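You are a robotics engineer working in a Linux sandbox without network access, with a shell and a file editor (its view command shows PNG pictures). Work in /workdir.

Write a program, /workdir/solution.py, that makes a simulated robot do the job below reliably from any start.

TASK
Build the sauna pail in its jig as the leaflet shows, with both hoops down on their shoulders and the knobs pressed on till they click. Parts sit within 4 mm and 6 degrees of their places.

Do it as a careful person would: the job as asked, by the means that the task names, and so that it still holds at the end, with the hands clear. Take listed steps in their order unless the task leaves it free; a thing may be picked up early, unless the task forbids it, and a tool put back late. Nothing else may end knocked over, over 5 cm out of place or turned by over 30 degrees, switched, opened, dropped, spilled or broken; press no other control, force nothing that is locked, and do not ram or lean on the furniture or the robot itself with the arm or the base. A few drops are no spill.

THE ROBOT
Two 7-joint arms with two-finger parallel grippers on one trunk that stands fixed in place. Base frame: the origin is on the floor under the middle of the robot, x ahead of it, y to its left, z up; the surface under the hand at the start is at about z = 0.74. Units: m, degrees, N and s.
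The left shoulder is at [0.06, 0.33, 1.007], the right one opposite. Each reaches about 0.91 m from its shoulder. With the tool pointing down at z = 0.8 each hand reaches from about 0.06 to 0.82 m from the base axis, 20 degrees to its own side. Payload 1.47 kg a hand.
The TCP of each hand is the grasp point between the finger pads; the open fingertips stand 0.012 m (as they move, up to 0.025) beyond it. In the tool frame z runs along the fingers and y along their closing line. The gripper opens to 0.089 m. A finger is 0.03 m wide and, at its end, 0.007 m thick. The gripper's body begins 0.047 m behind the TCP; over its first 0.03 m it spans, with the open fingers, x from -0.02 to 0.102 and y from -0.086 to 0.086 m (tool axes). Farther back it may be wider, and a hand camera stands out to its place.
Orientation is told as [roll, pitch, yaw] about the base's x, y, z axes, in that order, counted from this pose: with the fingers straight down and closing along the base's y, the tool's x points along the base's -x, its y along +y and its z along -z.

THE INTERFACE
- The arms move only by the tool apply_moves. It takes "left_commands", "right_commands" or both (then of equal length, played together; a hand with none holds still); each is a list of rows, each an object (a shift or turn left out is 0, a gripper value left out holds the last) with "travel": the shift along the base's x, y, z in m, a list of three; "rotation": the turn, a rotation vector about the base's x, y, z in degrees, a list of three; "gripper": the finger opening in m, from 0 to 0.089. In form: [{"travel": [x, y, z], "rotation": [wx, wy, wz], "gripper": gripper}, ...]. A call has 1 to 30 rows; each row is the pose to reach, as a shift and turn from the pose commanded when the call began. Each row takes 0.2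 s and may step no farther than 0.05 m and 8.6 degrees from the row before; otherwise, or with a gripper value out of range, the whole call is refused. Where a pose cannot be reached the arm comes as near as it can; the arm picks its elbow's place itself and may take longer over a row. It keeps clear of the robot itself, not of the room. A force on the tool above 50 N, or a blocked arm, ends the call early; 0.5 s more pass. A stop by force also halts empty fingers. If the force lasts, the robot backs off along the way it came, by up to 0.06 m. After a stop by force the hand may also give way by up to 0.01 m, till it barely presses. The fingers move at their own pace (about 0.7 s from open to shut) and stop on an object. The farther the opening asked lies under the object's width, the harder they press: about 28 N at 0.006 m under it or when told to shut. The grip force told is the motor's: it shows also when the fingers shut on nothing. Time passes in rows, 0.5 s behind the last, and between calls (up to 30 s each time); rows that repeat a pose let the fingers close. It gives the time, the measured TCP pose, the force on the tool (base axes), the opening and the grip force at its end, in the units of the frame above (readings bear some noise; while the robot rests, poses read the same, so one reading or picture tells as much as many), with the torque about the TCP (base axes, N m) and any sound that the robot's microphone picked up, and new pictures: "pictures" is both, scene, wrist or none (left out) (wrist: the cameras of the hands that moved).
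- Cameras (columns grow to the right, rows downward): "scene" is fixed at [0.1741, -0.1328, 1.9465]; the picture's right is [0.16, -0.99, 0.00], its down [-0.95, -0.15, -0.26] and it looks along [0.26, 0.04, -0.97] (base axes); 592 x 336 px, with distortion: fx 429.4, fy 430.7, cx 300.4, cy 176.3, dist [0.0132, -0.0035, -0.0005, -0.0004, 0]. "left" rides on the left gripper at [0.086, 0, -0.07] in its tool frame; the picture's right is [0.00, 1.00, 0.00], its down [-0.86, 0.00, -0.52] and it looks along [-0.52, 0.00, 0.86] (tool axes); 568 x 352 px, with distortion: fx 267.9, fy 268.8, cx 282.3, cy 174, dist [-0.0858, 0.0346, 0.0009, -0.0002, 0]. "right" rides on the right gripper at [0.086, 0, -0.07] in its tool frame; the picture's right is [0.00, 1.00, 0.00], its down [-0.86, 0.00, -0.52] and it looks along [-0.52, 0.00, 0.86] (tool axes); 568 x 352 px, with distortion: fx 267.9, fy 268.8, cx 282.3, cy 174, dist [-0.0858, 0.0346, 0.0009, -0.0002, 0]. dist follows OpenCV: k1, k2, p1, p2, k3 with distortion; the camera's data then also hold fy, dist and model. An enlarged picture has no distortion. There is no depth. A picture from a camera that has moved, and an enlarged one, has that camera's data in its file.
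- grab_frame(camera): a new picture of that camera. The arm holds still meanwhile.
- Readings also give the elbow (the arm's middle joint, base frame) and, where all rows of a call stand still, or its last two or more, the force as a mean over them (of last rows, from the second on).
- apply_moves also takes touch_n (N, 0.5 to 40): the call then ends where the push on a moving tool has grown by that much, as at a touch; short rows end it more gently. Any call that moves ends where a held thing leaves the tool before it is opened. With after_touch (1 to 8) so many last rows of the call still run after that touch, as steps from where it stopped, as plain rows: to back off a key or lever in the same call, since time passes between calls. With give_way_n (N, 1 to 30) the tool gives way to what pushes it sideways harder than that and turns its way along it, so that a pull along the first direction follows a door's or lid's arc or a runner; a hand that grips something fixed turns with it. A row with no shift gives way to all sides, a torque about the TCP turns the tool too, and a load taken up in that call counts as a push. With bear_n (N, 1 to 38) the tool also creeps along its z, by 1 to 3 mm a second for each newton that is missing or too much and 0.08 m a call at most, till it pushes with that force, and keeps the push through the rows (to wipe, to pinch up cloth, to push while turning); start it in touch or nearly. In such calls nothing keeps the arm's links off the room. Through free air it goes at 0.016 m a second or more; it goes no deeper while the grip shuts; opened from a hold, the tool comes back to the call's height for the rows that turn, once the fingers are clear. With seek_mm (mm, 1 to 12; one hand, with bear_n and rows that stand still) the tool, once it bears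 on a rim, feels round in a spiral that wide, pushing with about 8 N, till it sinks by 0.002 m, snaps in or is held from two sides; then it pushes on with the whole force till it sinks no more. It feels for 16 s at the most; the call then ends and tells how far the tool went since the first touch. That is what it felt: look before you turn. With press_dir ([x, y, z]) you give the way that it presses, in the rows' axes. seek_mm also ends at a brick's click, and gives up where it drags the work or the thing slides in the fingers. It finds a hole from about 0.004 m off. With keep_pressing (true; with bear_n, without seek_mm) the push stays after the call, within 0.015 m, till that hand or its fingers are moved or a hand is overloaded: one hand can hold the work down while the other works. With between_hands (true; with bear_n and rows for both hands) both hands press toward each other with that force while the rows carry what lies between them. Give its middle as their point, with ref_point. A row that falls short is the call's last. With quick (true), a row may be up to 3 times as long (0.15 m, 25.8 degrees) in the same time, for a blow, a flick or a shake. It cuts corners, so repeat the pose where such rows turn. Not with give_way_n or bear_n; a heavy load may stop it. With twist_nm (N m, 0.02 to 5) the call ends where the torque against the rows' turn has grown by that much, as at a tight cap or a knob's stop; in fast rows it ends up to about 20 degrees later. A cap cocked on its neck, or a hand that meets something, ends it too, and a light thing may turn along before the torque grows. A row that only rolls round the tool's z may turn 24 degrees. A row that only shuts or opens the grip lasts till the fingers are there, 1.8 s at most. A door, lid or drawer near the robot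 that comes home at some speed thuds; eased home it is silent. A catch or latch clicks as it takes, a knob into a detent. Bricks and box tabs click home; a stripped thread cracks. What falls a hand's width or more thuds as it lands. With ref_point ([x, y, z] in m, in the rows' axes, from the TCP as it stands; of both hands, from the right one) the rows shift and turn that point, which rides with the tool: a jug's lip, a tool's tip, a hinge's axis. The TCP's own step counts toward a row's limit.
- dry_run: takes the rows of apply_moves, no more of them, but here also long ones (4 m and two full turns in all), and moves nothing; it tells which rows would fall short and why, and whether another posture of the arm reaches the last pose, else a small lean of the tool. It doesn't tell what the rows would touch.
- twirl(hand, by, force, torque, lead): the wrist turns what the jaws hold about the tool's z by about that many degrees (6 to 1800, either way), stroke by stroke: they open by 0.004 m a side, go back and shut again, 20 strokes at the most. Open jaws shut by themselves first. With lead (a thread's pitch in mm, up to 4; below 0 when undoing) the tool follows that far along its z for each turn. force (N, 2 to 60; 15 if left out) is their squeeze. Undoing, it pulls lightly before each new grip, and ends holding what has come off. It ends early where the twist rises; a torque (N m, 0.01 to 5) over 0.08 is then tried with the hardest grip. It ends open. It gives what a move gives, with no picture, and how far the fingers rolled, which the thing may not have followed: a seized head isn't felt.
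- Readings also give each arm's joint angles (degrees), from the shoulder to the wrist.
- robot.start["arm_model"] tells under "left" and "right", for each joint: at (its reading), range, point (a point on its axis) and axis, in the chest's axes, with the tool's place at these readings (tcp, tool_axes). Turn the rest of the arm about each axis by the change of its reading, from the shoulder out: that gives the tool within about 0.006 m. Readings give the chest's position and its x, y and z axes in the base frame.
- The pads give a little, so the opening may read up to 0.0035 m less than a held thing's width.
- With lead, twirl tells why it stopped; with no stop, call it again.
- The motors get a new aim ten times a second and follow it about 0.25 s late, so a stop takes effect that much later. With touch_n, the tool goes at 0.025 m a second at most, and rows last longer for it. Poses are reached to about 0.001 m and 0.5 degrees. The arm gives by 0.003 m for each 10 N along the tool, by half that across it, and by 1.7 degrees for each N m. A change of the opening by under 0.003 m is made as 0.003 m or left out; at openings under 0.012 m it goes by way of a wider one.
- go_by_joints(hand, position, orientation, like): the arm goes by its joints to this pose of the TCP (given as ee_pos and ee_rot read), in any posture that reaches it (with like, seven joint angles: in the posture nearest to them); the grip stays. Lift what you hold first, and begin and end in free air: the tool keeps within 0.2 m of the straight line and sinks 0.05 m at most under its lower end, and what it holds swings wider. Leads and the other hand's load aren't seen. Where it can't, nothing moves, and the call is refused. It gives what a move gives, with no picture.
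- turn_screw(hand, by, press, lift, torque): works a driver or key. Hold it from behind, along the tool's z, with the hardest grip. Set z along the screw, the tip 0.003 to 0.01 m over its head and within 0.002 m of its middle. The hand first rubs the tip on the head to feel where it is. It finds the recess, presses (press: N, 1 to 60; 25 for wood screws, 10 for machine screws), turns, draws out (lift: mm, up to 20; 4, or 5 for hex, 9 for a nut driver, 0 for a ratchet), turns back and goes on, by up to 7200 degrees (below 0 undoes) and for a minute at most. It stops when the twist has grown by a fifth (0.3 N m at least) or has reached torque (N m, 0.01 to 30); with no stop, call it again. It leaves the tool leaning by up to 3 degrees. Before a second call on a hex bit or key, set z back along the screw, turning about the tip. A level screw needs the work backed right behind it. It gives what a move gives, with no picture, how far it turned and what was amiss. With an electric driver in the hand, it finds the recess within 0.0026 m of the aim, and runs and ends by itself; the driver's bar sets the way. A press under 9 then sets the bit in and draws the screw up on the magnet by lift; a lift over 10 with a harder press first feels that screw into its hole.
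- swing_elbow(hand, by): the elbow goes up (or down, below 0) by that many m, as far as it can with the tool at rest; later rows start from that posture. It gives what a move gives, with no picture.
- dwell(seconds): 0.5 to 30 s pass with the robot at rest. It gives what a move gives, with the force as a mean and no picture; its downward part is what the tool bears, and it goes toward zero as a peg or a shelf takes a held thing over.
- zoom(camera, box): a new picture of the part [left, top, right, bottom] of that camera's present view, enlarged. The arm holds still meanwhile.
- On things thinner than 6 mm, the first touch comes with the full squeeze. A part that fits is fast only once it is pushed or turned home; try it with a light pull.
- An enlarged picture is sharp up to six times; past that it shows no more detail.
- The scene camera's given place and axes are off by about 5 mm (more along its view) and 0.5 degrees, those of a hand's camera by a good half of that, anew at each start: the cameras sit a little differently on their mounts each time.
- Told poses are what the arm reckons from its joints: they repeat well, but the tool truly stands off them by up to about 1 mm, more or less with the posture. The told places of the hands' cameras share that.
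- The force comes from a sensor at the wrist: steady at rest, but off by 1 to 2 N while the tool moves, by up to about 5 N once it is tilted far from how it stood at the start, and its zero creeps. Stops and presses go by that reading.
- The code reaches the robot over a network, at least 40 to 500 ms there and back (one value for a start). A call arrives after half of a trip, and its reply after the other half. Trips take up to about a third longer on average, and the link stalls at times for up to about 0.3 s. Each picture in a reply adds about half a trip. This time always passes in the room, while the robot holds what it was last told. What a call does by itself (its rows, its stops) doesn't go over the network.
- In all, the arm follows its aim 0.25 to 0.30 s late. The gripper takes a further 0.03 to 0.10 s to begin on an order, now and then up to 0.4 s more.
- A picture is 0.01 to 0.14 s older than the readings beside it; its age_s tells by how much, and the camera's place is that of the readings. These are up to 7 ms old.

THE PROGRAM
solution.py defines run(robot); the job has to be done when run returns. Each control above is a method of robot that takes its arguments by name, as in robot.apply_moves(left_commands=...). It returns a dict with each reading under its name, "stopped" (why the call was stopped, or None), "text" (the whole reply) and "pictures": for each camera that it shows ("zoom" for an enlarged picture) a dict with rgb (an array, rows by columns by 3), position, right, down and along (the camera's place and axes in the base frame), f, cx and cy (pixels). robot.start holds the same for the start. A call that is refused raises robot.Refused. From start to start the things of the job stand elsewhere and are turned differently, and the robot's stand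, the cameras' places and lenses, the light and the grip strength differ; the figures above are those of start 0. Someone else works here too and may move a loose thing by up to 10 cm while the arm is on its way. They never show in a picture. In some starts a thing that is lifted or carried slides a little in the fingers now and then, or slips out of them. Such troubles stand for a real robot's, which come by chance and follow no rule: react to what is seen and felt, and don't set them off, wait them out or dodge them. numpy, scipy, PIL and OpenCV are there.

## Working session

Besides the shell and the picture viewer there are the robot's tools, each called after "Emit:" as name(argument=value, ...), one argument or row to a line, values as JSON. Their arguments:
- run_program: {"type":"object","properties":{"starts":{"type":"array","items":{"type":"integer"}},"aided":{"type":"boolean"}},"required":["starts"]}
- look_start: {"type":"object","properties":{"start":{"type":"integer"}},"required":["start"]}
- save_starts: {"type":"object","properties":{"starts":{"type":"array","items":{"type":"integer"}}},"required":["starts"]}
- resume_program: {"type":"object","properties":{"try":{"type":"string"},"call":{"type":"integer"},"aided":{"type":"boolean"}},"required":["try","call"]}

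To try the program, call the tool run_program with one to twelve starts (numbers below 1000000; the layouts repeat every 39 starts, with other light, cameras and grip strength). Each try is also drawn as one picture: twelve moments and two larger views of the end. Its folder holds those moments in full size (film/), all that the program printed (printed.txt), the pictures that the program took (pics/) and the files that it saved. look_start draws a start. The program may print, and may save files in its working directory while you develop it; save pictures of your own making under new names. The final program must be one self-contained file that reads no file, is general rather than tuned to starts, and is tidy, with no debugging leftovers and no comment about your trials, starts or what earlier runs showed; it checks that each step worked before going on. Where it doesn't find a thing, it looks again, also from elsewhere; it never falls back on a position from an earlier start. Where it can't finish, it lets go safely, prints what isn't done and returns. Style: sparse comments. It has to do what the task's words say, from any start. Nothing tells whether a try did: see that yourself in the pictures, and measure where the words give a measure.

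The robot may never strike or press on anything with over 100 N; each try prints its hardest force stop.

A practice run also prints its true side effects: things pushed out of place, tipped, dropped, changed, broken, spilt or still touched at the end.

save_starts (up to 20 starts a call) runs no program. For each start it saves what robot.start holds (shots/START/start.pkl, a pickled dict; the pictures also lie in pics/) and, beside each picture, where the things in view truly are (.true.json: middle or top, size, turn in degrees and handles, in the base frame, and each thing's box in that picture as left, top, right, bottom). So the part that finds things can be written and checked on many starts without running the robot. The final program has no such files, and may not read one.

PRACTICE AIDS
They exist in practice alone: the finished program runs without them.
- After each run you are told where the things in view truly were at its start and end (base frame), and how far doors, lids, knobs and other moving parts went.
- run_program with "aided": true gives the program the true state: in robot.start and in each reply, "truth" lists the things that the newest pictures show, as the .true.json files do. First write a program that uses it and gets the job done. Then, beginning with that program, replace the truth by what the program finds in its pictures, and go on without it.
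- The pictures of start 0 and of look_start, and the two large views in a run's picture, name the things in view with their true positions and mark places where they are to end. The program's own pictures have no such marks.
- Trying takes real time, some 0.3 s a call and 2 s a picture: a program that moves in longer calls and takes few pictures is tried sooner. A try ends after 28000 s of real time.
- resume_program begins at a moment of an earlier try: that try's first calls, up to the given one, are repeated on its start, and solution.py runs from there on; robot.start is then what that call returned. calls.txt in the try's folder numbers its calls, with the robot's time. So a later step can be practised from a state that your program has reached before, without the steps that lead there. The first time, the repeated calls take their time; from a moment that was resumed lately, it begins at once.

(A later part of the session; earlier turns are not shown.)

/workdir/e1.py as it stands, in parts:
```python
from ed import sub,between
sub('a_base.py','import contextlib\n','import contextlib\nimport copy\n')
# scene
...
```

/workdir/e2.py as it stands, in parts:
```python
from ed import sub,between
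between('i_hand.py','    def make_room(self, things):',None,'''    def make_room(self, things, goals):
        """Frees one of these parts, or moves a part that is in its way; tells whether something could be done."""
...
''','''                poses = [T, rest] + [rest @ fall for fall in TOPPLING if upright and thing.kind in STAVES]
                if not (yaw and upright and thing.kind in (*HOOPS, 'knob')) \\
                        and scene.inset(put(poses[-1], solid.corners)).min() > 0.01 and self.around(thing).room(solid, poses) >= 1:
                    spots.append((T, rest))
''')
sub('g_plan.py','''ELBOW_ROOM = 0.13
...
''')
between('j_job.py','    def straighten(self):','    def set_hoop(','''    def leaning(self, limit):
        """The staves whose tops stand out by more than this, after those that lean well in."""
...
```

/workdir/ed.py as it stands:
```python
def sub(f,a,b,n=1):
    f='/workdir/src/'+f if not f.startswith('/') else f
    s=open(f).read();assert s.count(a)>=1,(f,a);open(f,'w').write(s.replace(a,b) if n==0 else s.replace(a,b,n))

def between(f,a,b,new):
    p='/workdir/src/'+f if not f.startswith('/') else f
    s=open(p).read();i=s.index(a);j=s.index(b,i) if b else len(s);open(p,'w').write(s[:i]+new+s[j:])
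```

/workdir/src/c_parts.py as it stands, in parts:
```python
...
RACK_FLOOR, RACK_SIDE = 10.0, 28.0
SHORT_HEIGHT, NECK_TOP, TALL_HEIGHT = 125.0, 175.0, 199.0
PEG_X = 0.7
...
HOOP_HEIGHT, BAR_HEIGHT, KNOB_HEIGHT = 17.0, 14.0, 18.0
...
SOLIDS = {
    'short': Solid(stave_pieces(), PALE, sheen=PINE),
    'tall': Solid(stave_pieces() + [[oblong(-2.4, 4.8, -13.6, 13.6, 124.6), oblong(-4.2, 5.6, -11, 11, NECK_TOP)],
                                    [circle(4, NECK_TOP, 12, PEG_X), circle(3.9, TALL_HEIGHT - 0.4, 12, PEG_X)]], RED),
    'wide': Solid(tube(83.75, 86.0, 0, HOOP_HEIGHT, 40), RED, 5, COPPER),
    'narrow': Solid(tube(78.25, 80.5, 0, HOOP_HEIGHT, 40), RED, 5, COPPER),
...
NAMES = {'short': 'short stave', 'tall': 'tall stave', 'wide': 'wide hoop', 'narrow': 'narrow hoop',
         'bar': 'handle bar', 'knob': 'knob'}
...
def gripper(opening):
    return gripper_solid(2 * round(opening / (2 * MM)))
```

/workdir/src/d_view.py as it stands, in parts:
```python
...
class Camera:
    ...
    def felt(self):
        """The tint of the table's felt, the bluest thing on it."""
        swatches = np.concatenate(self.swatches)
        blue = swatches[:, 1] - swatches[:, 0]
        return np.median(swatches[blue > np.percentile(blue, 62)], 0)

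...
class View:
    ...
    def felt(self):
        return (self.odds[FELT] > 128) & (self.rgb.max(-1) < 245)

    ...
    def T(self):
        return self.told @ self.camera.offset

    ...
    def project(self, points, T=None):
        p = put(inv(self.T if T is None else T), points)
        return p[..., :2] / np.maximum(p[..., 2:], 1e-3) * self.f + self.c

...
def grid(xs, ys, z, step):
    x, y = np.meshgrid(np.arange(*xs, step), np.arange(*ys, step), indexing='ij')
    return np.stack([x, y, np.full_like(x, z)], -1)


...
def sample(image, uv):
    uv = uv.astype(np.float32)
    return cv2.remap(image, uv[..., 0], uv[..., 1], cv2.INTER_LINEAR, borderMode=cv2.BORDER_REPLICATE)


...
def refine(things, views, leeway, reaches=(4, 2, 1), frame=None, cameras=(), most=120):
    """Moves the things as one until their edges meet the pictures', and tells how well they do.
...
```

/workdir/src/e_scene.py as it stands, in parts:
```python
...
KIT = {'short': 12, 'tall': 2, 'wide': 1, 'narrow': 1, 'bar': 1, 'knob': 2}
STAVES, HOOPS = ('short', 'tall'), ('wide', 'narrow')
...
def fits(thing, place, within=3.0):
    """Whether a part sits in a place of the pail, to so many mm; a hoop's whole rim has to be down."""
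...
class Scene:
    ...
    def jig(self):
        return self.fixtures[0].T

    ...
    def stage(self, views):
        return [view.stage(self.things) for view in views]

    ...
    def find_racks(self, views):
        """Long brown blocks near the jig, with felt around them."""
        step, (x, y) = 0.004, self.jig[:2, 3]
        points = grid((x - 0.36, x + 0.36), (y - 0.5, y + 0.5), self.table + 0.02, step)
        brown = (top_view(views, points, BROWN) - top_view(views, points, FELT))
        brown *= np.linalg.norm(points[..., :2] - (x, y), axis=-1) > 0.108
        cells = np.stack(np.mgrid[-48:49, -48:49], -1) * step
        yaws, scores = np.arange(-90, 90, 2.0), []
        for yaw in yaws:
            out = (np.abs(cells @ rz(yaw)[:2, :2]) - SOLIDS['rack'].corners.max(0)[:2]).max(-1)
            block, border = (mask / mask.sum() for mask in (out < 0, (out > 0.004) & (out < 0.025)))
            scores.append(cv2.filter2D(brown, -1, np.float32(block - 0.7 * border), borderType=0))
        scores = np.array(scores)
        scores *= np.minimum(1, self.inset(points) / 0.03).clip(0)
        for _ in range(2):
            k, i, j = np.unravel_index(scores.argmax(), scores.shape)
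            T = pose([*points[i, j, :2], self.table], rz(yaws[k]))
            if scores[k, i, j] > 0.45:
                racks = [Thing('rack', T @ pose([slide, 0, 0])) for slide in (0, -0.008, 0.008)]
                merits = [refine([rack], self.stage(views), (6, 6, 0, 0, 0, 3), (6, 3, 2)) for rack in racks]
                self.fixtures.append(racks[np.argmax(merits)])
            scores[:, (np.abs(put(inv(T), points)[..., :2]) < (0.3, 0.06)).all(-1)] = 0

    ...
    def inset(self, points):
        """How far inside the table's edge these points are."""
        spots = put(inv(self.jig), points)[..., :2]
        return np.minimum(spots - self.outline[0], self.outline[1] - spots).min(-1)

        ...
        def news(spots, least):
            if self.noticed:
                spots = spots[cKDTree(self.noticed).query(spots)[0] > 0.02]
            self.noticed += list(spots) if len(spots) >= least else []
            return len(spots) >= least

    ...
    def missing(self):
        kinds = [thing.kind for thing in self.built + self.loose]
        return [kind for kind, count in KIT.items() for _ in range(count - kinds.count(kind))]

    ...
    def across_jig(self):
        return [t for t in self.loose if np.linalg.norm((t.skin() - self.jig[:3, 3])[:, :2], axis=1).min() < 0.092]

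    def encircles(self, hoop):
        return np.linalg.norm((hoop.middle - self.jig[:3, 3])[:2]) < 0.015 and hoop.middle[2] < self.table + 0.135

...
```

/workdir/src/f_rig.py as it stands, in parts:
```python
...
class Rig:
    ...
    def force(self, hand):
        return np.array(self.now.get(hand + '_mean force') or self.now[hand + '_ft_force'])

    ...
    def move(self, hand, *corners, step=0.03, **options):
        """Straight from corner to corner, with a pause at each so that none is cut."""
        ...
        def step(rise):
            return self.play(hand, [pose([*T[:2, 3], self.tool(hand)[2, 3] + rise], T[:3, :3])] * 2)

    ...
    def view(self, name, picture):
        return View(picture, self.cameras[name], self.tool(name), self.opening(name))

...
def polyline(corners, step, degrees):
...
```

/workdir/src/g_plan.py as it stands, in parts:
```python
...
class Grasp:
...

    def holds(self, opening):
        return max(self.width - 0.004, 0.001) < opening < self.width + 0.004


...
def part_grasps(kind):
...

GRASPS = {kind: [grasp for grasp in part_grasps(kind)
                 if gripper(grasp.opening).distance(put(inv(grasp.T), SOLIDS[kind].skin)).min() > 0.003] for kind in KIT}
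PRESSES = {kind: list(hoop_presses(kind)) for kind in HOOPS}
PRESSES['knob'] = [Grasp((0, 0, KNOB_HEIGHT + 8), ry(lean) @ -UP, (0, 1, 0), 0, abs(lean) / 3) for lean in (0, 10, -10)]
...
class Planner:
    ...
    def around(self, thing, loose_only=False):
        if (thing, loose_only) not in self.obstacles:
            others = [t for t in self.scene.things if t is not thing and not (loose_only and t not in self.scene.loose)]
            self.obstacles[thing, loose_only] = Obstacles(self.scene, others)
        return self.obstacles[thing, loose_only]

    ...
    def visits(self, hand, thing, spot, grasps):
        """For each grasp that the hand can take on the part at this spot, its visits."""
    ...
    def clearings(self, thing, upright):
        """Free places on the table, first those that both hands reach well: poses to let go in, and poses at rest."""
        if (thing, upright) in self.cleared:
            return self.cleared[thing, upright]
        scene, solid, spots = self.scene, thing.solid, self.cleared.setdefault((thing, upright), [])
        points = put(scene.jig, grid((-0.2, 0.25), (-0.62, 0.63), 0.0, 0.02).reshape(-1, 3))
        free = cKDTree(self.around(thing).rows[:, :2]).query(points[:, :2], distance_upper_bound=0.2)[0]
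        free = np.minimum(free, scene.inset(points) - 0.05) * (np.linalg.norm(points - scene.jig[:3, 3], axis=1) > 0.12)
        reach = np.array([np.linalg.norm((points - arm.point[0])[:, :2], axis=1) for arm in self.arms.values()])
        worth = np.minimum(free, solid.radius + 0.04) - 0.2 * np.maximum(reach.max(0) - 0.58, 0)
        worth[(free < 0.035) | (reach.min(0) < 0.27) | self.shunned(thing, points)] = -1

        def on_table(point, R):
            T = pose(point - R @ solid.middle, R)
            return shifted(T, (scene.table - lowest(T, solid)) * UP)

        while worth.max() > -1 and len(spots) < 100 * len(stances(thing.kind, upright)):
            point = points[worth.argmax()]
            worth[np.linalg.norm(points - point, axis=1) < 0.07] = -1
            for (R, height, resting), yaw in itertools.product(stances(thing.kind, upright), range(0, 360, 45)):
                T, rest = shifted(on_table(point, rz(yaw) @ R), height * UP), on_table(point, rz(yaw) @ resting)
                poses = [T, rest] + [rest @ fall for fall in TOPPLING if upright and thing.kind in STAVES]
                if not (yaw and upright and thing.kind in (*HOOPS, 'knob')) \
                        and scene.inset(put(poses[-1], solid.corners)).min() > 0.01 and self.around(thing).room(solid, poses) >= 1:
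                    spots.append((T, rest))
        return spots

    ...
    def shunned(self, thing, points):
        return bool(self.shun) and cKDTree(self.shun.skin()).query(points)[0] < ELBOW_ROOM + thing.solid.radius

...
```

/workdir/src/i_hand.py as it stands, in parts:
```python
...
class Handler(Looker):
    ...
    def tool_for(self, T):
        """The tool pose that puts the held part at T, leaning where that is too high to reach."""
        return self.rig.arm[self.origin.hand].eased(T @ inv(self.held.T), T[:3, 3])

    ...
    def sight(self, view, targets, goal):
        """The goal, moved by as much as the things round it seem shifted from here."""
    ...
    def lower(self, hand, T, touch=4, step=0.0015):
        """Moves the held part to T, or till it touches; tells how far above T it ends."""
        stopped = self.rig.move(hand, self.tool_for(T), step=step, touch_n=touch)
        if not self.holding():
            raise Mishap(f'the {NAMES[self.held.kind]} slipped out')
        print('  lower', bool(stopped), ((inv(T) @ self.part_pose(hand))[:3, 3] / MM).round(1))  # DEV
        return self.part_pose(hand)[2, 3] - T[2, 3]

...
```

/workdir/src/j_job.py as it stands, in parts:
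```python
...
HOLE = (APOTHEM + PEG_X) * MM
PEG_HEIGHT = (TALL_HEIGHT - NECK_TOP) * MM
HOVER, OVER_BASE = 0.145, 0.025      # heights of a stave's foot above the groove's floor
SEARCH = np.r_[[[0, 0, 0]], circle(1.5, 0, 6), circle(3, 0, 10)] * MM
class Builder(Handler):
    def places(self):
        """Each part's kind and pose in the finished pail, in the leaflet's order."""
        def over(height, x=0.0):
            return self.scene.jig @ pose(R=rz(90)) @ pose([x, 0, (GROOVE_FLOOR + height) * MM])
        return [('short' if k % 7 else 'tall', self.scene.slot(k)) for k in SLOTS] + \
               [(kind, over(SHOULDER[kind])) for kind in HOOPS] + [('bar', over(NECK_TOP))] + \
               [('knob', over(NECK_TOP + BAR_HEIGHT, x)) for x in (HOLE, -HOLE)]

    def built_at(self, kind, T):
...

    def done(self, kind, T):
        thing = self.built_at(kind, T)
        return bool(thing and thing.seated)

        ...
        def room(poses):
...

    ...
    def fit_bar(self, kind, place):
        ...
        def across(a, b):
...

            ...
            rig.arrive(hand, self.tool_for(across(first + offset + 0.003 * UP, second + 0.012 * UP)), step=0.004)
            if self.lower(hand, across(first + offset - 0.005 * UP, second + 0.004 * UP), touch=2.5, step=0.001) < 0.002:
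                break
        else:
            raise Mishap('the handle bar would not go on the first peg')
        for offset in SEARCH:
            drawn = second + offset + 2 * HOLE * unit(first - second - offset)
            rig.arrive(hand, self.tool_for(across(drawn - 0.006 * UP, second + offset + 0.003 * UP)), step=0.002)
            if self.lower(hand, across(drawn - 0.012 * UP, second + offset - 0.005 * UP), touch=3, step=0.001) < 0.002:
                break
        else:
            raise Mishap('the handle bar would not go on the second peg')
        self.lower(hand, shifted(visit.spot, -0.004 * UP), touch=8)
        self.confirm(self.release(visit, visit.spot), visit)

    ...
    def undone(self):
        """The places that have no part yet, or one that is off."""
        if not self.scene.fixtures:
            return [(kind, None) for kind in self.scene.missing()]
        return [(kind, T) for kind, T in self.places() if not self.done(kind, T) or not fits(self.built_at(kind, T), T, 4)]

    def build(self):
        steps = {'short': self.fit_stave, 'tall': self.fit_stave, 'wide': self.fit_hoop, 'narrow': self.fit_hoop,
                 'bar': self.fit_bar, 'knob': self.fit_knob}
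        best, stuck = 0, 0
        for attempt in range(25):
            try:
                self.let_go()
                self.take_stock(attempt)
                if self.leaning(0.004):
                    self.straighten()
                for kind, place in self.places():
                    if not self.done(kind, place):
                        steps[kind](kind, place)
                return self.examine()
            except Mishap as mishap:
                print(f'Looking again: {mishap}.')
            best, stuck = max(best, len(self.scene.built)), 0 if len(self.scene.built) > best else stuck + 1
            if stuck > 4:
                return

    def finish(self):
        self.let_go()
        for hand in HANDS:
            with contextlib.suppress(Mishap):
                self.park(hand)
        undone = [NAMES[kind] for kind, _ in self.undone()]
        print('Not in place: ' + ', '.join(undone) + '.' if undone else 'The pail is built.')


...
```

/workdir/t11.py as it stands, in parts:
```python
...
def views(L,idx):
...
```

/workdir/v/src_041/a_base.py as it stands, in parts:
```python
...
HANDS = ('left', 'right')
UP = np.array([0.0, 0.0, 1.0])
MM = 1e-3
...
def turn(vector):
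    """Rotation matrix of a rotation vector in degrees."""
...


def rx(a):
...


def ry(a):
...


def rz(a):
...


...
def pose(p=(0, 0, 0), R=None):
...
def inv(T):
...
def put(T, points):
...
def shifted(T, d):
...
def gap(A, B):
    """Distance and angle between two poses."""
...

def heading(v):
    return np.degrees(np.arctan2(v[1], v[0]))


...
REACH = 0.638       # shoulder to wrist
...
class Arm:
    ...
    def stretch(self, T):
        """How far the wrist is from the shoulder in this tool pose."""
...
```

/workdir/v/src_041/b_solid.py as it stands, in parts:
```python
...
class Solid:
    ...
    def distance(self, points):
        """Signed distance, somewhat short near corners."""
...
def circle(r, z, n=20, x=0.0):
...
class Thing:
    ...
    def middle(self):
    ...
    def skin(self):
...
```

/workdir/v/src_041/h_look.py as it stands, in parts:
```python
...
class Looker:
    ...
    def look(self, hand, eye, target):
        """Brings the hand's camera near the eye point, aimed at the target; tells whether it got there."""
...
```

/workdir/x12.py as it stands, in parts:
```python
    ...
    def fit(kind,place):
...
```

```bash
cd /workdir; grep -v "^  [lhgt ]" runs/052_start349/dev.txt | cut -c1-200
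```

```text
@543 stock stock 14 built; missing [] [('wide', [0.485, -0.064, 0.782], 4, 0.29, 2.66)]
@593 examine examined [('t', 0.21, 2.5, [47.6, -6.9, -7.4]), ('t', 0.53, 2.95, [0.6, 0.3, 0.3]), ('s', 0.4, 1.94, [-0.3, 0.6, -0.6]), ('s', 0.41, 2.62, [1.1, -0.9, -0.9]), ('s', 0.54, 2.47, [29.2, 1.7
@603  wide stops 1 left [ 0.485 -0.064  0.782] tilt 4 tool 4 0 w 4 0.0 0.0 5.1 to [0.532 0.159 0.74 ]
  pick 0.43 2.39 [0.0024 1.1501]
@624 examine examined [('t', 0.38, 2.77, [49.6, -7.6, -7.1]), ('t', 0.52, 2.93, [1.3, -0.1, -0.9]), ('s', 0.35, 2.04, [0.0, 1.1, -0.7]), ('s', 0.32, 2.4, [0.9, -1.0, -0.9]), ('s', 0.44, 2.68, [28.5, 1
straighten short
straighten short
straighten short
straighten tall
Looking again: the fingers missed a part.
@689 stock stock 14 built; missing [] []
@739 examine examined [('t', 0.41, 2.89, [49.5, -6.8, -6.6]), ('t', 0.53, 2.95, [0.5, 0.3, 0.5]), ('s', 0.46, 2.46, [-0.4, 0.9, -0.4]), ('s', 0.41, 2.61, [1.2, -0.9, -0.9]), ('s', 0.47, 2.29, [0.2, 0.
straighten tall
@763 examine examined [('t', 0.51, 2.94, [-0.9, 1.0, 0.4]), ('t', 0.53, 2.97, [0.6, 0.4, 0.3]), ('s', 0.46, 2.56, [-0.1, 0.7, -0.8]), ('s', 0.41, 2.63, [1.2, -0.8, -0.9]), ('s', 0.47, 2.3, [0.2, 0.1, 
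@773 examine examined [('t', 0.51, 2.93, [-0.9, 1.0, 0.3]), ('t', 0.54, 2.96, [0.6, 0.3, 0.3]), ('s', 0.46, 2.58, [-0.1, 0.7, -0.9]), ('s', 0.41, 2.62, [1.1, -0.9, -0.9]), ('s', 0.47, 2.28, [0.1, 0.1,
@783  wide stops 0 left [0.533 0.16  0.748] tilt 0 tool 0 0 w 4 0.0 0.0 0.0 to [ 0.43  -0.18   0.871]
  pick 0.37 2.6 [0.0024 1.793 ]
@807 drop @810 examine examined [('t', 0.48, 2.82, [-1.0, 0.9, -0.8]), ('t', 0.5, 2.83, [1.1, -0.1, -0.9]), ('s', 0.32, 2.34, [-0.6, 1.2, -0.8]), ('s', 0.32, 2.23, [0.5, -0.9, -1.0]), ('s', 0.29, 2.11
press wide 101 110
  pressed to [-0.  -0.7 -1.8]
press wide -40 -30
  pressed to [ 1.3 -0.4 -2.6]
press wide -240 130
  pressed to [ 0.2  0.2 -2.7]
@851 examine examined [('t', 0.53, 2.89, [-0.8, 0.8, 0.2]), ('t', 0.53, 2.87, [0.4, 0.4, 0.3]), ('s', 0.4, 2.4, [-0.6, 0.7, -0.9]), ('s', 0.4, 2.41, [0.8, -0.8, -0.9]), ('s', 0.39, 2.14, [-0.1, 0.5, -
@861 examine examined [('t', 0.53, 2.89, [-0.8, 0.8, 0.3]), ('t', 0.53, 2.89, [0.5, 0.4, 0.3]), ('s', 0.41, 2.44, [-0.6, 0.6, -0.8]), ('s', 0.41, 2.39, [0.9, -0.8, -0.9]), ('s', 0.38, 2.19, [-0.0, 0.5
@871  narrow stops 0 right [ 0.574 -0.543  0.748] tilt 0 tool 0 0 w 4 0.0 0.0 0.0 to [ 0.43  -0.18   0.871]
  pick 0.62 2.98 [0.0007 0.4596]
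@894 drop @897 examine examined [('t', 0.54, 2.78, [-0.9, 0.7, 0.1]), ('t', 0.53, 2.8, [0.4, 0.5, 0.3]), ('s', 0.4, 2.4, [-0.5, 0.6, -1.0]), ('s', 0.4, 2.36, [0.8, -0.6, -1.0]), ('s', 0.37, 2.09, [0.0
press narrow 22 30
  pressed to [ 0.9  0.6 -1.5]
press narrow -40 -30
  pressed to [ 0.8 -0.1 -0.9]
press narrow -240 130
  pressed to [ 0.6  0.5 -1.6]
@937 examine examined [('t', 0.54, 2.78, [-0.7, 0.6, 0.2]), ('t', 0.54, 2.78, [0.4, 0.4, 0.4]), ('s', 0.38, 2.41, [-0.4, 0.6, -0.8]), ('s', 0.41, 2.41, [0.8, -0.6, -0.9]), ('s', 0.35, 2.12, [0.0, 0.5,
@947  bar stops 0 right [0.324 0.218 0.747] tilt 0 tool 0 0 w 22 0.2 0.0 0.0 to [ 0.43  -0.18   0.925]
  pick 0.88 2.99 [0.0022 0.1051]
Looking again: stopped in row 6 (right hand): the held thing left the tool; the commanded pose is now the measured one.
@962 stock stock 16 built; missing [] []
@1013  bar stops 0 right [0.322 0.223 0.747] tilt 0 tool 0 0 w 22 0.3 0.0 0.0 to [ 0.43  -0.18   0.925]
  pick 0.9 2.99 [0.0025 0.1255]
  peg 0.48 [-70.3   0.2  24.6]
  peg 0.52 [68.1  1.  24.3]
  placed 0.72 [-0.3  0.2  0.5] [-0.1  0.2 -0. ]
@1048  knob stops 0 right [ 0.303 -0.476  0.749] tilt 0 tool 0 0 w 22 0.6 0.0 0.1 to [ 0.43  -0.111  0.939]
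  bore 1.21
  pick 0.61 2.67 [0.0017 0.    ]
  placed 0.42 [0.7 0.5 0.7] [ 0.6  0.2 -0. ]
@1075 press   target 0.47 [0.7 0.2 0. ]
@1095  knob stops 0 right [ 0.292 -0.224  0.749] tilt 0 tool 0 0 w 22 1.0 0.0 1.9 to [ 0.429 -0.25   0.939]
  bore 1.16
  pick 0.53 2.7 [0.0013 0.    ]
Looking again: the knob does not sit in the fingers as it should.
@1121 stock stock 18 built; missing [] []
@1171  knob stops 0 right [ 0.295 -0.224  0.749] tilt 0 tool 0 0 w 22 1.1 0.0 0.5 to [ 0.429 -0.25   0.939]
  bore 1.08
  pick 0.51 2.72 [0.0013 0.    ]
  placed 0.2 [ 0.7 -0.1  0.5] [ 0.5  0.4 -0. ]
@1198 press   target 0.37 [0.7 0.1 0. ]
@1212 examine examined [('t', 0.49, 2.67, [-0.6, 0.2, -1.0]), ('t', 0.52, 2.65, [-0.5, 0.4, 0.8]), ('s', 0.33, 2.39, [-0.4, 0.4, -0.4]), ('s', 0.41, 2.32, [1.1, -0.6, -0.6]), ('s', 0.31, 1.85, [0.5, 0
The pail is built.
```

```bash
cd /workdir && cat > fin.sh <<'EOF'
cd /workdir; cat src/*.py | grep -v '# DEV' > solution.py; python -c "import solution"
EOF
sh fin.sh; wc solution.py; python -m pyflakes solution.py 2>&1 | head; awk 'length>130' solution.py | wc -l; awk 'length>120' solution.py | wc -l; cut -c1-170 src/c_tints.py; python - <<'EOF'
import ast,re,collections
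s=open('solution.py').read();t=ast.parse(s)
names=[n.name for n in ast.walk(t) if isinstance(n,(ast.FunctionDef,ast.ClassDef))]+[x.id for n in t.body if isinstance(n,ast.Assign) for tg in n.targets for x in ast.walk(tg) if isinstance(x,ast.Name)]
used=collections.Counter([n.id for n in ast.walk(t) if isinstance(n,ast.Name) and isinstance(n.ctx,ast.Load)]+[n.attr for n in ast.walk(t) if isinstance(n,ast.Attribute) and isinstance(n.ctx,ast.Load)])
print('unused',[n for n in names if not used[n]])
print('attrs',{n.attr for n in ast.walk(t) if isinstance(n,ast.Attribute) and isinstance(n.ctx,ast.Store) and not used[n.attr]})
for f in ast.walk(t):
    if isinstance(f,ast.FunctionDef):
        st={n.id for n in ast.walk(f) if isinstance(n,ast.Name) and isinstance(n.ctx,ast.Store)}|{a.arg for a in f.args.args}
        ld={n.id for n in ast.walk(f) if isinstance(n,ast.Name) and isinstance(n.ctx,ast.Load)}
        u=st-ld-{'_','self'}
        if u: print(f.name,u)
EOF
```

```text
  2410  14977 123154 solution.py
python3.13: No module named pyflakes
2
31


# ---------------------------------------------------------------- colours

# Log red/green, blue/green and green, less the felt's: class, share, mean, spread, correlations.
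TINTS = (
    (FELT, 0.04, (0.020, -0.009, -0.37), (0.022, 0.017, 0.23), (-0.18, -0.55, 0.25)),
    (FELT, 1.46, (0.000, -0.002, 0.03), (0.017, 0.015, 0.27), (-0.08, -0.46, 0.04)),
    (PALE, 0.02, (0.153, -0.227, -0.65), (0.035, 0.066, 0.41), (-0.48, -0.15, -0.55)),
    (PALE, 0.52, (0.185, -0.335, -0.04), (0.033, 0.039, 0.23), (-0.66, -0.42, 0.13)),
    (PALE, 0.46, (0.123, -0.272, 0.44), (0.034, 0.035, 0.16), (-0.67, -0.46, 0.35)),
    (BROWN, 0.39, (0.326, -0.465, -0.75), (0.044, 0.092, 0.26), (-0.84, -0.48, 0.43)),
    (BROWN, 0.13, (0.224, -0.256, -0.54), (0.059, 0.086, 0.35), (-0.92, -0.49, 0.40)),
    (BROWN, 0.48, (0.281, -0.387, -0.09), (0.037, 0.068, 0.21), (-0.83, -0.51, 0.35)),
    (RED, 0.20, (0.579, -0.722, -0.71), (0.035, 0.075, 0.24), (-0.71, -0.33, 0.25)),
    (RED, 0.23, (0.501, -0.480, -0.72), (0.041, 0.075, 0.22), (-0.74, -0.29, 0.19)),
    (RED, 0.08, (0.400, -0.315, -0.58), (0.053, 0.067, 0.27), (-0.78, -0.34, 0.21)),
    (RED, 0.19, (0.444, -0.483, -0.07), (0.059, 0.095, 0.23), (-0.80, -0.62, 0.31)),
    (DARK, 0.06, (0.279, -0.144, -1.41), (0.063, 0.055, 0.24), (-0.70, -0.34, 0.13)),
    (DARK, 0.19, (0.258, -0.150, -0.54), (0.062, 0.044, 0.32), (-0.85, -0.61, 0.47)),
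    (PAPER, 0.05, (0.145, -0.151, -0.15), (0.043, 0.038, 0.19), (-0.66, -0.17, -0.07)),
    (PAPER, 0.20, (0.070, -0.100, 0.30), (0.022, 0.020, 0.19), (-0.52, -0.48, 0.38)),
)
TINT_LOW, TINT_STEP, TINT_BINS = np.float32([-0.3, -1.1, -2.6]), np.float32([0.015, 0.015, 0.1]), (90, 90, 40)


@functools.cache
def tint_table():
    cells = TINT_LOW + np.indices(TINT_BINS).reshape(3, -1).T * TINT_STEP
    odds = np.zeros((6, len(cells)))
    for colour, share, mean, spread_, (a, b, c) in TINTS:
        C = np.array([[1, a, b], [a, 1, c], [b, c, 1]])
        z = (cells - mean) / spread_
        far = (z @ np.linalg.inv(C) * z).sum(1)
        odds[colour] += share / np.prod(spread_) / np.sqrt(np.linalg.det(C)) * (1 + far / 6) ** -4.5
    return (255 * odds / odds.sum(0)).astype(np.uint8)


def tints(rgb):
    logs = np.log(np.asarray(rgb, np.float32) + 8)
    return np.stack([logs[..., 0] - logs[..., 1], logs[..., 2] - logs[..., 1], logs[..., 1]], -1)


def colour_odds(rgb, felt):
    """For each class of colour, how likely (0 to 255) each pixel belongs to it; copper glints, and pine in shade looks brown."""
    cell = np.rint((tints(rgb) - felt - TINT_LOW) / TINT_STEP).astype(np.int32)
    odds = tint_table().take(np.ravel_multi_index(np.moveaxis(cell, -1, 0), TINT_BINS, mode='clip'), 1)
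    glare = (rgb[..., 0] > 248) & (rgb[..., 1] > 235)
    odds[PALE, glare], odds[PAPER, glare] = 220, np.minimum(odds[PAPER, glare], 150)
    glint = np.uint8(np.clip((rgb[..., 0] - 190) * 8, 0, 255))
    return np.r_[odds, [np.maximum(odds[RED], glint), cv2.add(odds[PALE], odds[BROWN] // 3)]]
unused ['run', '__init__', '__init__', '__init__', '__init__', '__init__', '__init__', '__init__', '__init__', '__init__', '__init__', '__init__', '__init__', '__init__', 'SHORT_HEIGHT', 'PEG_HEIGHT']
attrs set()
lower {'stopped'}
```

```bash
cd /workdir && python - <<'EOF'
from ed import sub,between
sub('c_parts.py',"SHORT_HEIGHT, NECK_TOP, TALL_HEIGHT = 125.0, 175.0, 199.0","NECK_TOP, TALL_HEIGHT = 175.0, 199.0")
sub('j_job.py',"PEG_HEIGHT = (TALL_HEIGHT - NECK_TOP) * MM\n","")
sub('i_hand.py',"        stopped = self.rig.move(hand, self.tool_for(T), step=step, touch_n=touch)\n","        self.rig.move(hand, self.tool_for(T), step=step, touch_n=touch)\n")
sub('i_hand.py',"bool(stopped), ((inv(T)","bool(self.rig.now['stopped']), ((inv(T)")
EOF
for f in src/*.py; do grep -v '# DEV' $f | awk -v f=$f 'length>120{print f": "$0}'; done | cut -c5-
```

```text
c_tints.py:     """For each class of colour, how likely (0 to 255) each pixel belongs to it; copper glints, and pine in shade looks brown."""
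e_scene.py:             if len(felt) > max(hidden, 200 if thing.kind in HOOPS else 40) and felt.mean() > 0.6 and news(thing.middle[None], 1):
e_scene.py:             rivals = sorted((t for t in self.loose if t.kind == kind), key=lambda t: -(t in known) - t.quality * t.cover)
e_scene.py:             bore, face = (sample(views[-1].rgb, views[-1].project(knob.middle + circle(r, KNOB_HEIGHT / 2) * MM)[None]).sum(-1)
e_scene.py:             refine([rim], [view.stage([t for t in self.things if t.kind != 'rim'] + [rim])], (1, 1, 0, 0, 0, 0), (2, 1), most=300)
e_scene.py:                 starts = [pivot @ pose(R=ry(lean)) @ pose(-0.012 * UP) for lean in (0, 1.4, -1.4, -3.5, *np.arange(4, 19, 2))]
e_scene.py:                 cocked = [pose(0.007 * UP, turn(rz(yaw) @ [5, 0, 0])) for yaw in range(0, 360, 60) if thing.kind in HOOPS]
e_scene.py:         angles[1::3, :2] = random.uniform(0, 360, (n // 3, 2)) if kind not in HOOPS else random.normal(0, 8, (n // 3, 2))
f_rig.py:             if self.clicks > clicks or self.force(hand)[2] - idle > force or self.tool(hand)[2, 3] < T[2, 3] or step(-0.0025):
g_plan.py:                  if gripper(grasp.opening).distance(put(inv(grasp.T), SOLIDS[kind].skin)).min() > 0.003] for kind in KIT}
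g_plan.py:         return points[:, 2].min() > self.table + 0.09 and not (len(rows) and cKDTree(points).query(rows)[0].min() < 0.075)
g_plan.py:         return min(trunk, *(np.linalg.norm((corners - arm.point[0])[:, :2], axis=1).min() - (0.125 if name == hand else 0.19)
g_plan.py:         top = next((top for top in (shifted(T, h * UP) for h in np.linspace(rise, 0, 27)) if arm.stretch(top) < REACH), T)
g_plan.py:                         strain += sum(6 * np.exp(-a / 12) for d, a in (gap(tool, B) for B in self.scene.blocked) if d < 0.03)
g_plan.py:                         and scene.inset(put(poses[-1], solid.corners)).min() > 0.01 and self.around(thing).room(solid, poses) >= 1:
g_plan.py:         return [(T, T) for T in spots if not self.shunned(thing, T[:3, 3]) and self.around(thing).room(thing.solid, [T]) > 0.3
g_plan.py:         others = sorted((t for t in self.scene.loose if t is not thing), key=lambda t: -np.linalg.norm(t.middle - thing.middle))
h_look.py:         ways = itertools.product((0, 0.04, 0.08, 0.12, 0.16, -0.04, -0.08, -0.12), (0, 20, -20, 45, -45, 80, -80, 120, -120, 180))
i_hand.py:         """Goes up to a loose part and gives the tool pose on it, or None if a close look shows that the plan won't fit."""
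i_hand.py:         """Picks up one of these parts and gives the visit at a goal; None if it didn't get that far, False if it can't."""
j_job.py:         visits = [visit for hand in HANDS for found in planner.visits(hand, thing, spot, grasps).values() for visit in found]
j_job.py:             return min(obstacles.room(solid, poses), obstacles.room(gripper(visit.grasp.width), map(self.tool_for, poses)))
j_job.py:             foot = grid((-0.004, 0.022), (0.006, 0.031), 0.0, 0.006).reshape(-1, 3) * [1, np.sign(put(inv(part), eye)[1]), 1]
j_job.py:         parts = [T @ pose([x, y, 0]) for x in (0.025, 0.035, 0.045, 0.06, 0.08, 0.11, 0.14) for y in (0, 0.02, -0.02, 0.045, -0.045)]
j_job.py:         return next((part for part in sorted(parts, key=clutter) if room(polyline([T, part], 0.008, 9)) >= room([T]) - 0.01), T)
j_job.py:         The base lies loose and tips under a foot, so a stave that misses the groove feels its way in from the jig's rim.
j_job.py:             necks = [Thing('neck', tall.T @ pose(R=rx(a) @ ry(b))) for a, b in ((0, 0), (1, 0), (-1, 0), (0, 1), (0, -1))]
j_job.py:                     view.stage([t for t in self.scene.things if t is not tall] + [neck, Thing('bar', view.tool @ self.held.T)])
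j_job.py:             if self.lower(hand, across(first + offset - 0.005 * UP, second + 0.004 * UP), touch=2.5, step=0.001) < 0.002:
j_job.py:             tool = self.sight(view, [t for t in self.scene.built if t.kind == 'bar' or t is knob], visit.spot) @ visit.grasp.T
j_job.py:         return [(kind, T) for kind, T in self.places() if not self.done(kind, T) or not fits(self.built_at(kind, T), T, 4)]
```

```bash
cd /workdir && cp -r src v/src_052 && python - <<'EOF'
from ed import sub,between
sub('c_tints.py','''"""For each class of colour, how likely (0 to 255) each pixel belongs to it; copper glints, and pine in shade looks brown."""''',
 '''"""How likely (0 to 255) each pixel is of each class of colour; copper glints, and pine in shade looks brown."""''')
sub('c_tints.py','mean, spread_, (a','mean, sigma, (a');sub('c_tints.py','spread_','sigma',0)
sub('e_scene.py',"""            if len(felt) > max(hidden, 200 if thing.kind in HOOPS else 40) and felt.mean() > 0.6 and news(thing.middle[None], 1):
""","""            in_sight = len(felt) > max(hidden, 200 if thing.kind in HOOPS else 40)
            if in_sight and felt.mean() > 0.6 and news(thing.middle[None], 1):
""")
sub('e_scene.py',"""            rivals = sorted((t for t in self.loose if t.kind == kind), key=lambda t: -(t in known) - t.quality * t.cover)
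""","""            rivals = [thing for thing in self.loose if thing.kind == kind]
            rivals.sort(key=lambda thing: -(thing in known) - thing.quality * thing.cover)
""")
sub('e_scene.py',"""            bore, face = (sample(views[-1].rgb, views[-1].project(knob.middle + circle(r, KNOB_HEIGHT / 2) * MM)[None]).sum(-1)
                          for r in (1.5, 7.5))
""","""            rings = knob.middle + np.array([circle(r, KNOB_HEIGHT / 2) for r in (1.5, 7.5)]) * MM
            bore, face = sample(views[-1].rgb, views[-1].project(rings)).sum(-1)
""")
sub('e_scene.py',"""            refine([rim], [view.stage([t for t in self.things if t.kind != 'rim'] + [rim])], (1, 1, 0, 0, 0, 0), (2, 1), most=300)
""","""            view.stage([thing for thing in self.things if thing.kind != 'rim'] + [rim])
            refine([rim], [view], (1, 1, 0, 0, 0, 0), (2, 1), most=300)
""")
sub('e_scene.py',"""                starts = [pivot @ pose(R=ry(lean)) @ pose(-0.012 * UP) for lean in (0, 1.4, -1.4, -3.5, *np.arange(4, 19, 2))]
""","""                leans = 0, 1.4, -1.4, -3.5, *range(4, 19, 2)
                starts = [pivot @ pose(R=ry(lean)) @ pose(-0.012 * UP) for lean in leans]
""")
sub('e_scene.py',"""                cocked = [pose(0.007 * UP, turn(rz(yaw) @ [5, 0, 0])) for yaw in range(0, 360, 60) if thing.kind in HOOPS]
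""","""                cocked = [pose(0.007 * UP, turn(axis)) for axis in circle(5, 0, 6) if thing.kind in HOOPS]
""")
sub('e_scene.py',"""        angles[1::3, :2] = random.uniform(0, 360, (n // 3, 2)) if kind not in HOOPS else random.normal(0, 8, (n // 3, 2))
""","""        angles[1::3, :2] = random.normal(0, 8, (n // 3, 2)) if kind in HOOPS else random.uniform(0, 360, (n // 3, 2))
""")
sub('f_rig.py',"""            if self.clicks > clicks or self.force(hand)[2] - idle > force or self.tool(hand)[2, 3] < T[2, 3] or step(-0.0025):
""","""            enough = self.clicks > clicks or self.force(hand)[2] - idle > force or self.tool(hand)[2, 3] < T[2, 3]
            if enough or step(-0.0025):
""")
sub('g_plan.py',"""GRASPS = {kind: [grasp for grasp in part_grasps(kind)
                 if gripper(grasp.opening).distance(put(inv(grasp.T), SOLIDS[kind].skin)).min() > 0.003] for kind in KIT}
""","""GRASPS = {kind: [grasp for grasp in part_grasps(kind) if grasp.clears(SOLIDS[kind])] for kind in KIT}
""")
sub('g_plan.py',"""    def holds(self, opening):""","""    def clears(self, solid):
        return gripper(self.opening).distance(put(inv(self.T), solid.skin)).min() > 0.003

    def holds(self, opening):""")
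sub('g_plan.py',"""        return points[:, 2].min() > self.table + 0.09 and not (len(rows) and cKDTree(points).query(rows)[0].min() < 0.075)
""","""        return points[:, 2].min() > self.table + 0.09 and (cKDTree(points).query(rows)[0] >= 0.075).all()
""")
sub('g_plan.py',"""        return min(trunk, *(np.linalg.norm((corners - arm.point[0])[:, :2], axis=1).min() - (0.125 if name == hand else 0.19)
                            for name, arm in self.arms.items()))
""","""        return min(trunk, *(abreast(corners, arm.point[0]).min() - (0.125 if name == hand else 0.19)
                            for name, arm in self.arms.items()))
""".replace('abreast','flat_distance'))
sub('a_base.py',"""def heading(v):""","""def flat_distance(points, point):
    return np.linalg.norm((points - point)[..., :2], axis=-1)


def heading(v):""")
sub('g_plan.py',"np.linalg.norm((points - arm.point[0])[:, :2], axis=1) for arm","flat_distance(points, arm.point[0]) for arm")
sub('h_look.py',"np.linalg.norm((corners - arm.point[0])[:, :2], axis=1).min()","flat_distance(corners, arm.point[0]).min()")
sub('e_scene.py',"[t for t in self.loose if np.linalg.norm((t.skin() - self.jig[:3, 3])[:, :2], axis=1).min() < 0.092]","[thing for thing in self.loose if flat_distance(thing.skin(), self.jig[:3, 3]).min() < 0.092]")
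sub('e_scene.py',"np.linalg.norm((hoop.middle - self.jig[:3, 3])[:2])","flat_distance(hoop.middle, self.jig[:3, 3])")
sub('e_scene.py',"np.linalg.norm(points[..., :2] - (x, y), axis=-1)","flat_distance(points, self.jig[:3, 3])")
sub('g_plan.py',"(np.linalg.norm(points - scene.jig[:3, 3], axis=1) > 0.12)","(flat_distance(points, scene.jig[:3, 3]) > 0.12)")
sub('g_plan.py',"""        top = next((top for top in (shifted(T, h * UP) for h in np.linspace(rise, 0, 27)) if arm.stretch(top) < REACH), T)
        way = corners + [top, gate]
""","""        tops = (shifted(T, height * UP) for height in np.linspace(rise, 0, 27))
        way = corners + [next((top for top in tops if arm.stretch(top) < REACH), T), gate]
""")
sub('g_plan.py',"""                        strain += sum(6 * np.exp(-a / 12) for d, a in (gap(tool, B) for B in self.scene.blocked) if d < 0.03)
""","""                        misses = (gap(tool, blocked) for blocked in self.scene.blocked)
                        strain += sum(6 * np.exp(-angle / 12) for distance, angle in misses if distance < 0.03)
""")
sub('g_plan.py',"""                if not (yaw and upright and thing.kind in (*HOOPS, 'knob')) \\
                        and scene.inset(put(poses[-1], solid.corners)).min() > 0.01 and self.around(thing).room(solid, poses) >= 1:
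""","""                if not (yaw and upright and thing.kind in (*HOOPS, 'knob')) \\
                        and scene.inset(put(poses[-1], solid.corners)).min() > 0.01 \\
                        and self.around(thing).room(solid, poses) >= 1:
""")
sub('g_plan.py',"""        return [(T, T) for T in spots if not self.shunned(thing, T[:3, 3]) and self.around(thing).room(thing.solid, [T]) > 0.3
""","""        return [(T, T) for T in spots if not self.shunned(thing, T[:3, 3])
                and self.around(thing).room(thing.solid, [T]) > 0.3
""")
sub('g_plan.py',"""        others = sorted((t for t in self.scene.loose if t is not thing), key=lambda t: -np.linalg.norm(t.middle - thing.middle))
""","""        others = [other for other in self.scene.loose if other is not thing]
        others.sort(key=lambda other: -np.linalg.norm(other.middle - thing.middle))
""")
sub('h_look.py',"""        ways = itertools.product((0, 0.04, 0.08, 0.12, 0.16, -0.04, -0.08, -0.12), (0, 20, -20, 45, -45, 80, -80, 120, -120, 180))
""","""        ways = itertools.product((0, 0.04, 0.08, 0.12, 0.16, -0.04, -0.08, -0.12),
                                 (0, 20, -20, 45, -45, 80, -80, 120, -120, 180))
""")
sub('i_hand.py','''"""Goes up to a loose part and gives the tool pose on it, or None if a close look shows that the plan won't fit."""''','''"""Goes up to a loose part and gives the tool pose on it, or None if the plan doesn't stand a close look."""''')
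sub('i_hand.py','''"""Picks up one of these parts and gives the visit at a goal; None if it didn't get that far, False if it can't."""''','''"""Takes one of these parts and gives the visit at a goal; None if it didn't get so far, False if it can't."""''')
sub('j_job.py',"""        visits = [visit for hand in HANDS for found in planner.visits(hand, thing, spot, grasps).values() for visit in found]
""","""        visits = [v for hand in HANDS for found in planner.visits(hand, thing, spot, grasps).values() for v in found]
""")
sub('j_job.py',"""            return min(obstacles.room(solid, poses), obstacles.room(gripper(visit.grasp.width), map(self.tool_for, poses)))
""","""            tools = map(self.tool_for, poses)
            return min(obstacles.room(solid, poses), obstacles.room(gripper(visit.grasp.width), tools))
""")
sub('j_job.py',"""            foot = grid((-0.004, 0.022), (0.006, 0.031), 0.0, 0.006).reshape(-1, 3) * [1, np.sign(put(inv(part), eye)[1]), 1]
            rays = put(part, foot) - eye
""","""            foot = grid((-0.004, 0.022), (0.006, 0.031), 0.0, 0.006).reshape(-1, 3)
            rays = put(part, foot * [1, np.sign(put(inv(part), eye)[1]), 1]) - eye
""")
sub('j_job.py',"""        parts = [T @ pose([x, y, 0]) for x in (0.025, 0.035, 0.045, 0.06, 0.08, 0.11, 0.14) for y in (0, 0.02, -0.02, 0.045, -0.045)]
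        return next((part for part in sorted(parts, key=clutter) if room(polyline([T, part], 0.008, 9)) >= room([T]) - 0.01), T)
""","""        shifts = itertools.product((0.025, 0.035, 0.045, 0.06, 0.08, 0.11, 0.14), (0, 0.02, -0.02, 0.045, -0.045), [0])
        parts = sorted((T @ pose(shift) for shift in shifts), key=clutter)
        return next((part for part in parts if room(polyline([T, part], 0.008, 9)) >= room([T]) - 0.01), T)
""")
sub('j_job.py',"The base lies loose and tips under a foot, so a stave that misses the groove feels its way in from the jig's rim.","The loose base tips under a foot, so a stave that misses the groove feels its way in from the jig's rim.")
sub('j_job.py',"""            necks = [Thing('neck', tall.T @ pose(R=rx(a) @ ry(b))) for a, b in ((0, 0), (1, 0), (-1, 0), (0, 1), (0, -1))]
""","""            others = [thing for thing in self.scene.things if thing is not tall]
            necks = [Thing('neck', tall.T @ pose(R=R)) for R in (np.eye(3), rx(1), rx(-1), ry(1), ry(-1))]
""")
sub('j_job.py',"view.stage([t for t in self.scene.things if t is not tall] + [neck,","view.stage(others + [neck,")
sub('j_job.py',"""            if self.lower(hand, across(first + offset - 0.005 * UP, second + 0.004 * UP), touch=2.5, step=0.001) < 0.002:
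""","""            down = across(first + offset - 0.005 * UP, second + 0.004 * UP)
            if self.lower(hand, down, touch=2.5, step=0.001) < 0.002:
""")
sub('j_job.py',"""            if self.lower(hand, across(drawn - 0.012 * UP, second + offset - 0.005 * UP), touch=3, step=0.001) < 0.002:
""","""            down = across(drawn - 0.012 * UP, second + offset - 0.005 * UP)
            if self.lower(hand, down, touch=3, step=0.001) < 0.002:
""")
sub('j_job.py',"""            tool = self.sight(view, [t for t in self.scene.built if t.kind == 'bar' or t is knob], visit.spot) @ visit.grasp.T
""","""            marks = [thing for thing in self.scene.built if thing.kind == 'bar' or thing is knob]
            tool = self.sight(view, marks, visit.spot) @ visit.grasp.T
""")
sub('j_job.py',"""            except Mishap as mishap:
                print(f'Looking again""","""            except (Mishap, ValueError) as mishap:      # the latter from a fit that is left with nothing to go on
                print(f'Looking again""")
EOF
for f in src/*.py; do grep -v '# DEV' $f | awk -v f=$f 'length>120{print f": "$0}'; done | cut -c5-; python -c "
import numpy as np
from scipy.spatial import cKDTree
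print((cKDTree(np.zeros((3,3))).query(np.zeros((0,3)))[0]>=1).all())"; sh mk.sh; cat st.py
```

```text
j_job.py:         return [(kind, T) for kind, T in self.places() if not self.done(kind, T) or not fits(self.built_at(kind, T), T, 4)]
True
import re,glob,sys,numpy as np
np.set_printoptions(suppress=True,precision=1,linewidth=200)
for f in sorted(glob.glob(f'runs/{sys.argv[1]}*/dev.txt')):
    H=[];miss=[];kind=None;n=0;stops=0;T=[]
    for l in open(f):
        m=re.search(r'(\w+) stops (\d)',l)
        if m: kind=m[1];stops=int(m[2]);n+=1
        v=lambda s:np.array(s.split(),float)
        m=re.match(r'  held (\S+) (\d+) \[(.*?)\] \[(.*?)\]',l)
        if m and kind in('short','tall'): H.append((float(m[1]),*v(m[3]),*v(m[4])))
        m=re.match(r'  target (\S+) \[(.*?)\]',l)
        if m and kind in('short','tall') and not stops: T.append(v(m[2]))
        m=re.match(r'  lower True \[(.*?)\]',l)
        if m and kind in('short','tall') and v(m[1])[2]>9: miss.append(f'{n}{"r" if stops else ""}:{v(m[1])[2]-4:.0f}')
    if not H: continue
    H=np.array(H);big=[f'q{h[0]}/x{h[1]}z{h[3]}s{h[5]}' for h in H if abs(h[5])>1.2 or abs(h[3])>1.8 or abs(h[1])>1.8]
    print(f[5:-8],'slip' if 'left the tool' in open(f).read() else '','held x',np.median(H[:,1]).round(1),'tgt',np.abs(T).mean(0)[:2] if T else '',' '.join(big),'| miss',' '.join(miss))
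```

```bash
cd /workdir && python - <<'EOF'
from ed import sub
sub('j_job.py',"""        return [(kind, T) for kind, T in self.places() if not self.done(kind, T) or not fits(self.built_at(kind, T), T, 4)]
""","""        return [kind for kind, T in self.places() if not self.done(kind, T) or not fits(self.built_at(kind, T), T, 4)]
""")
sub('j_job.py',"""        \"\"\"The places that have no part yet, or one that is off.\"\"\"
        if not self.scene.fixtures:
            return [(kind, None) for kind in self.scene.missing()]
""","""        \"\"\"The parts that are not in the pail yet, or are off their places.\"\"\"
        if not self.scene.fixtures:
            return self.scene.missing()
""")
sub('j_job.py',"[NAMES[kind] for kind, _ in self.undone()]","[NAMES[kind] for kind in self.undone()]")
EOF
grep -n "undone" src/*.py | cut -c1-140; sh mk.sh
```

```text
src/j_job.py:324:    def undone(self):
src/j_job.py:355:        undone = [NAMES[kind] for kind in self.undone()]
src/j_job.py:356:        print('Not in place: ' + ', '.join(undone) + '.' if undone else 'The pail is built.')
```

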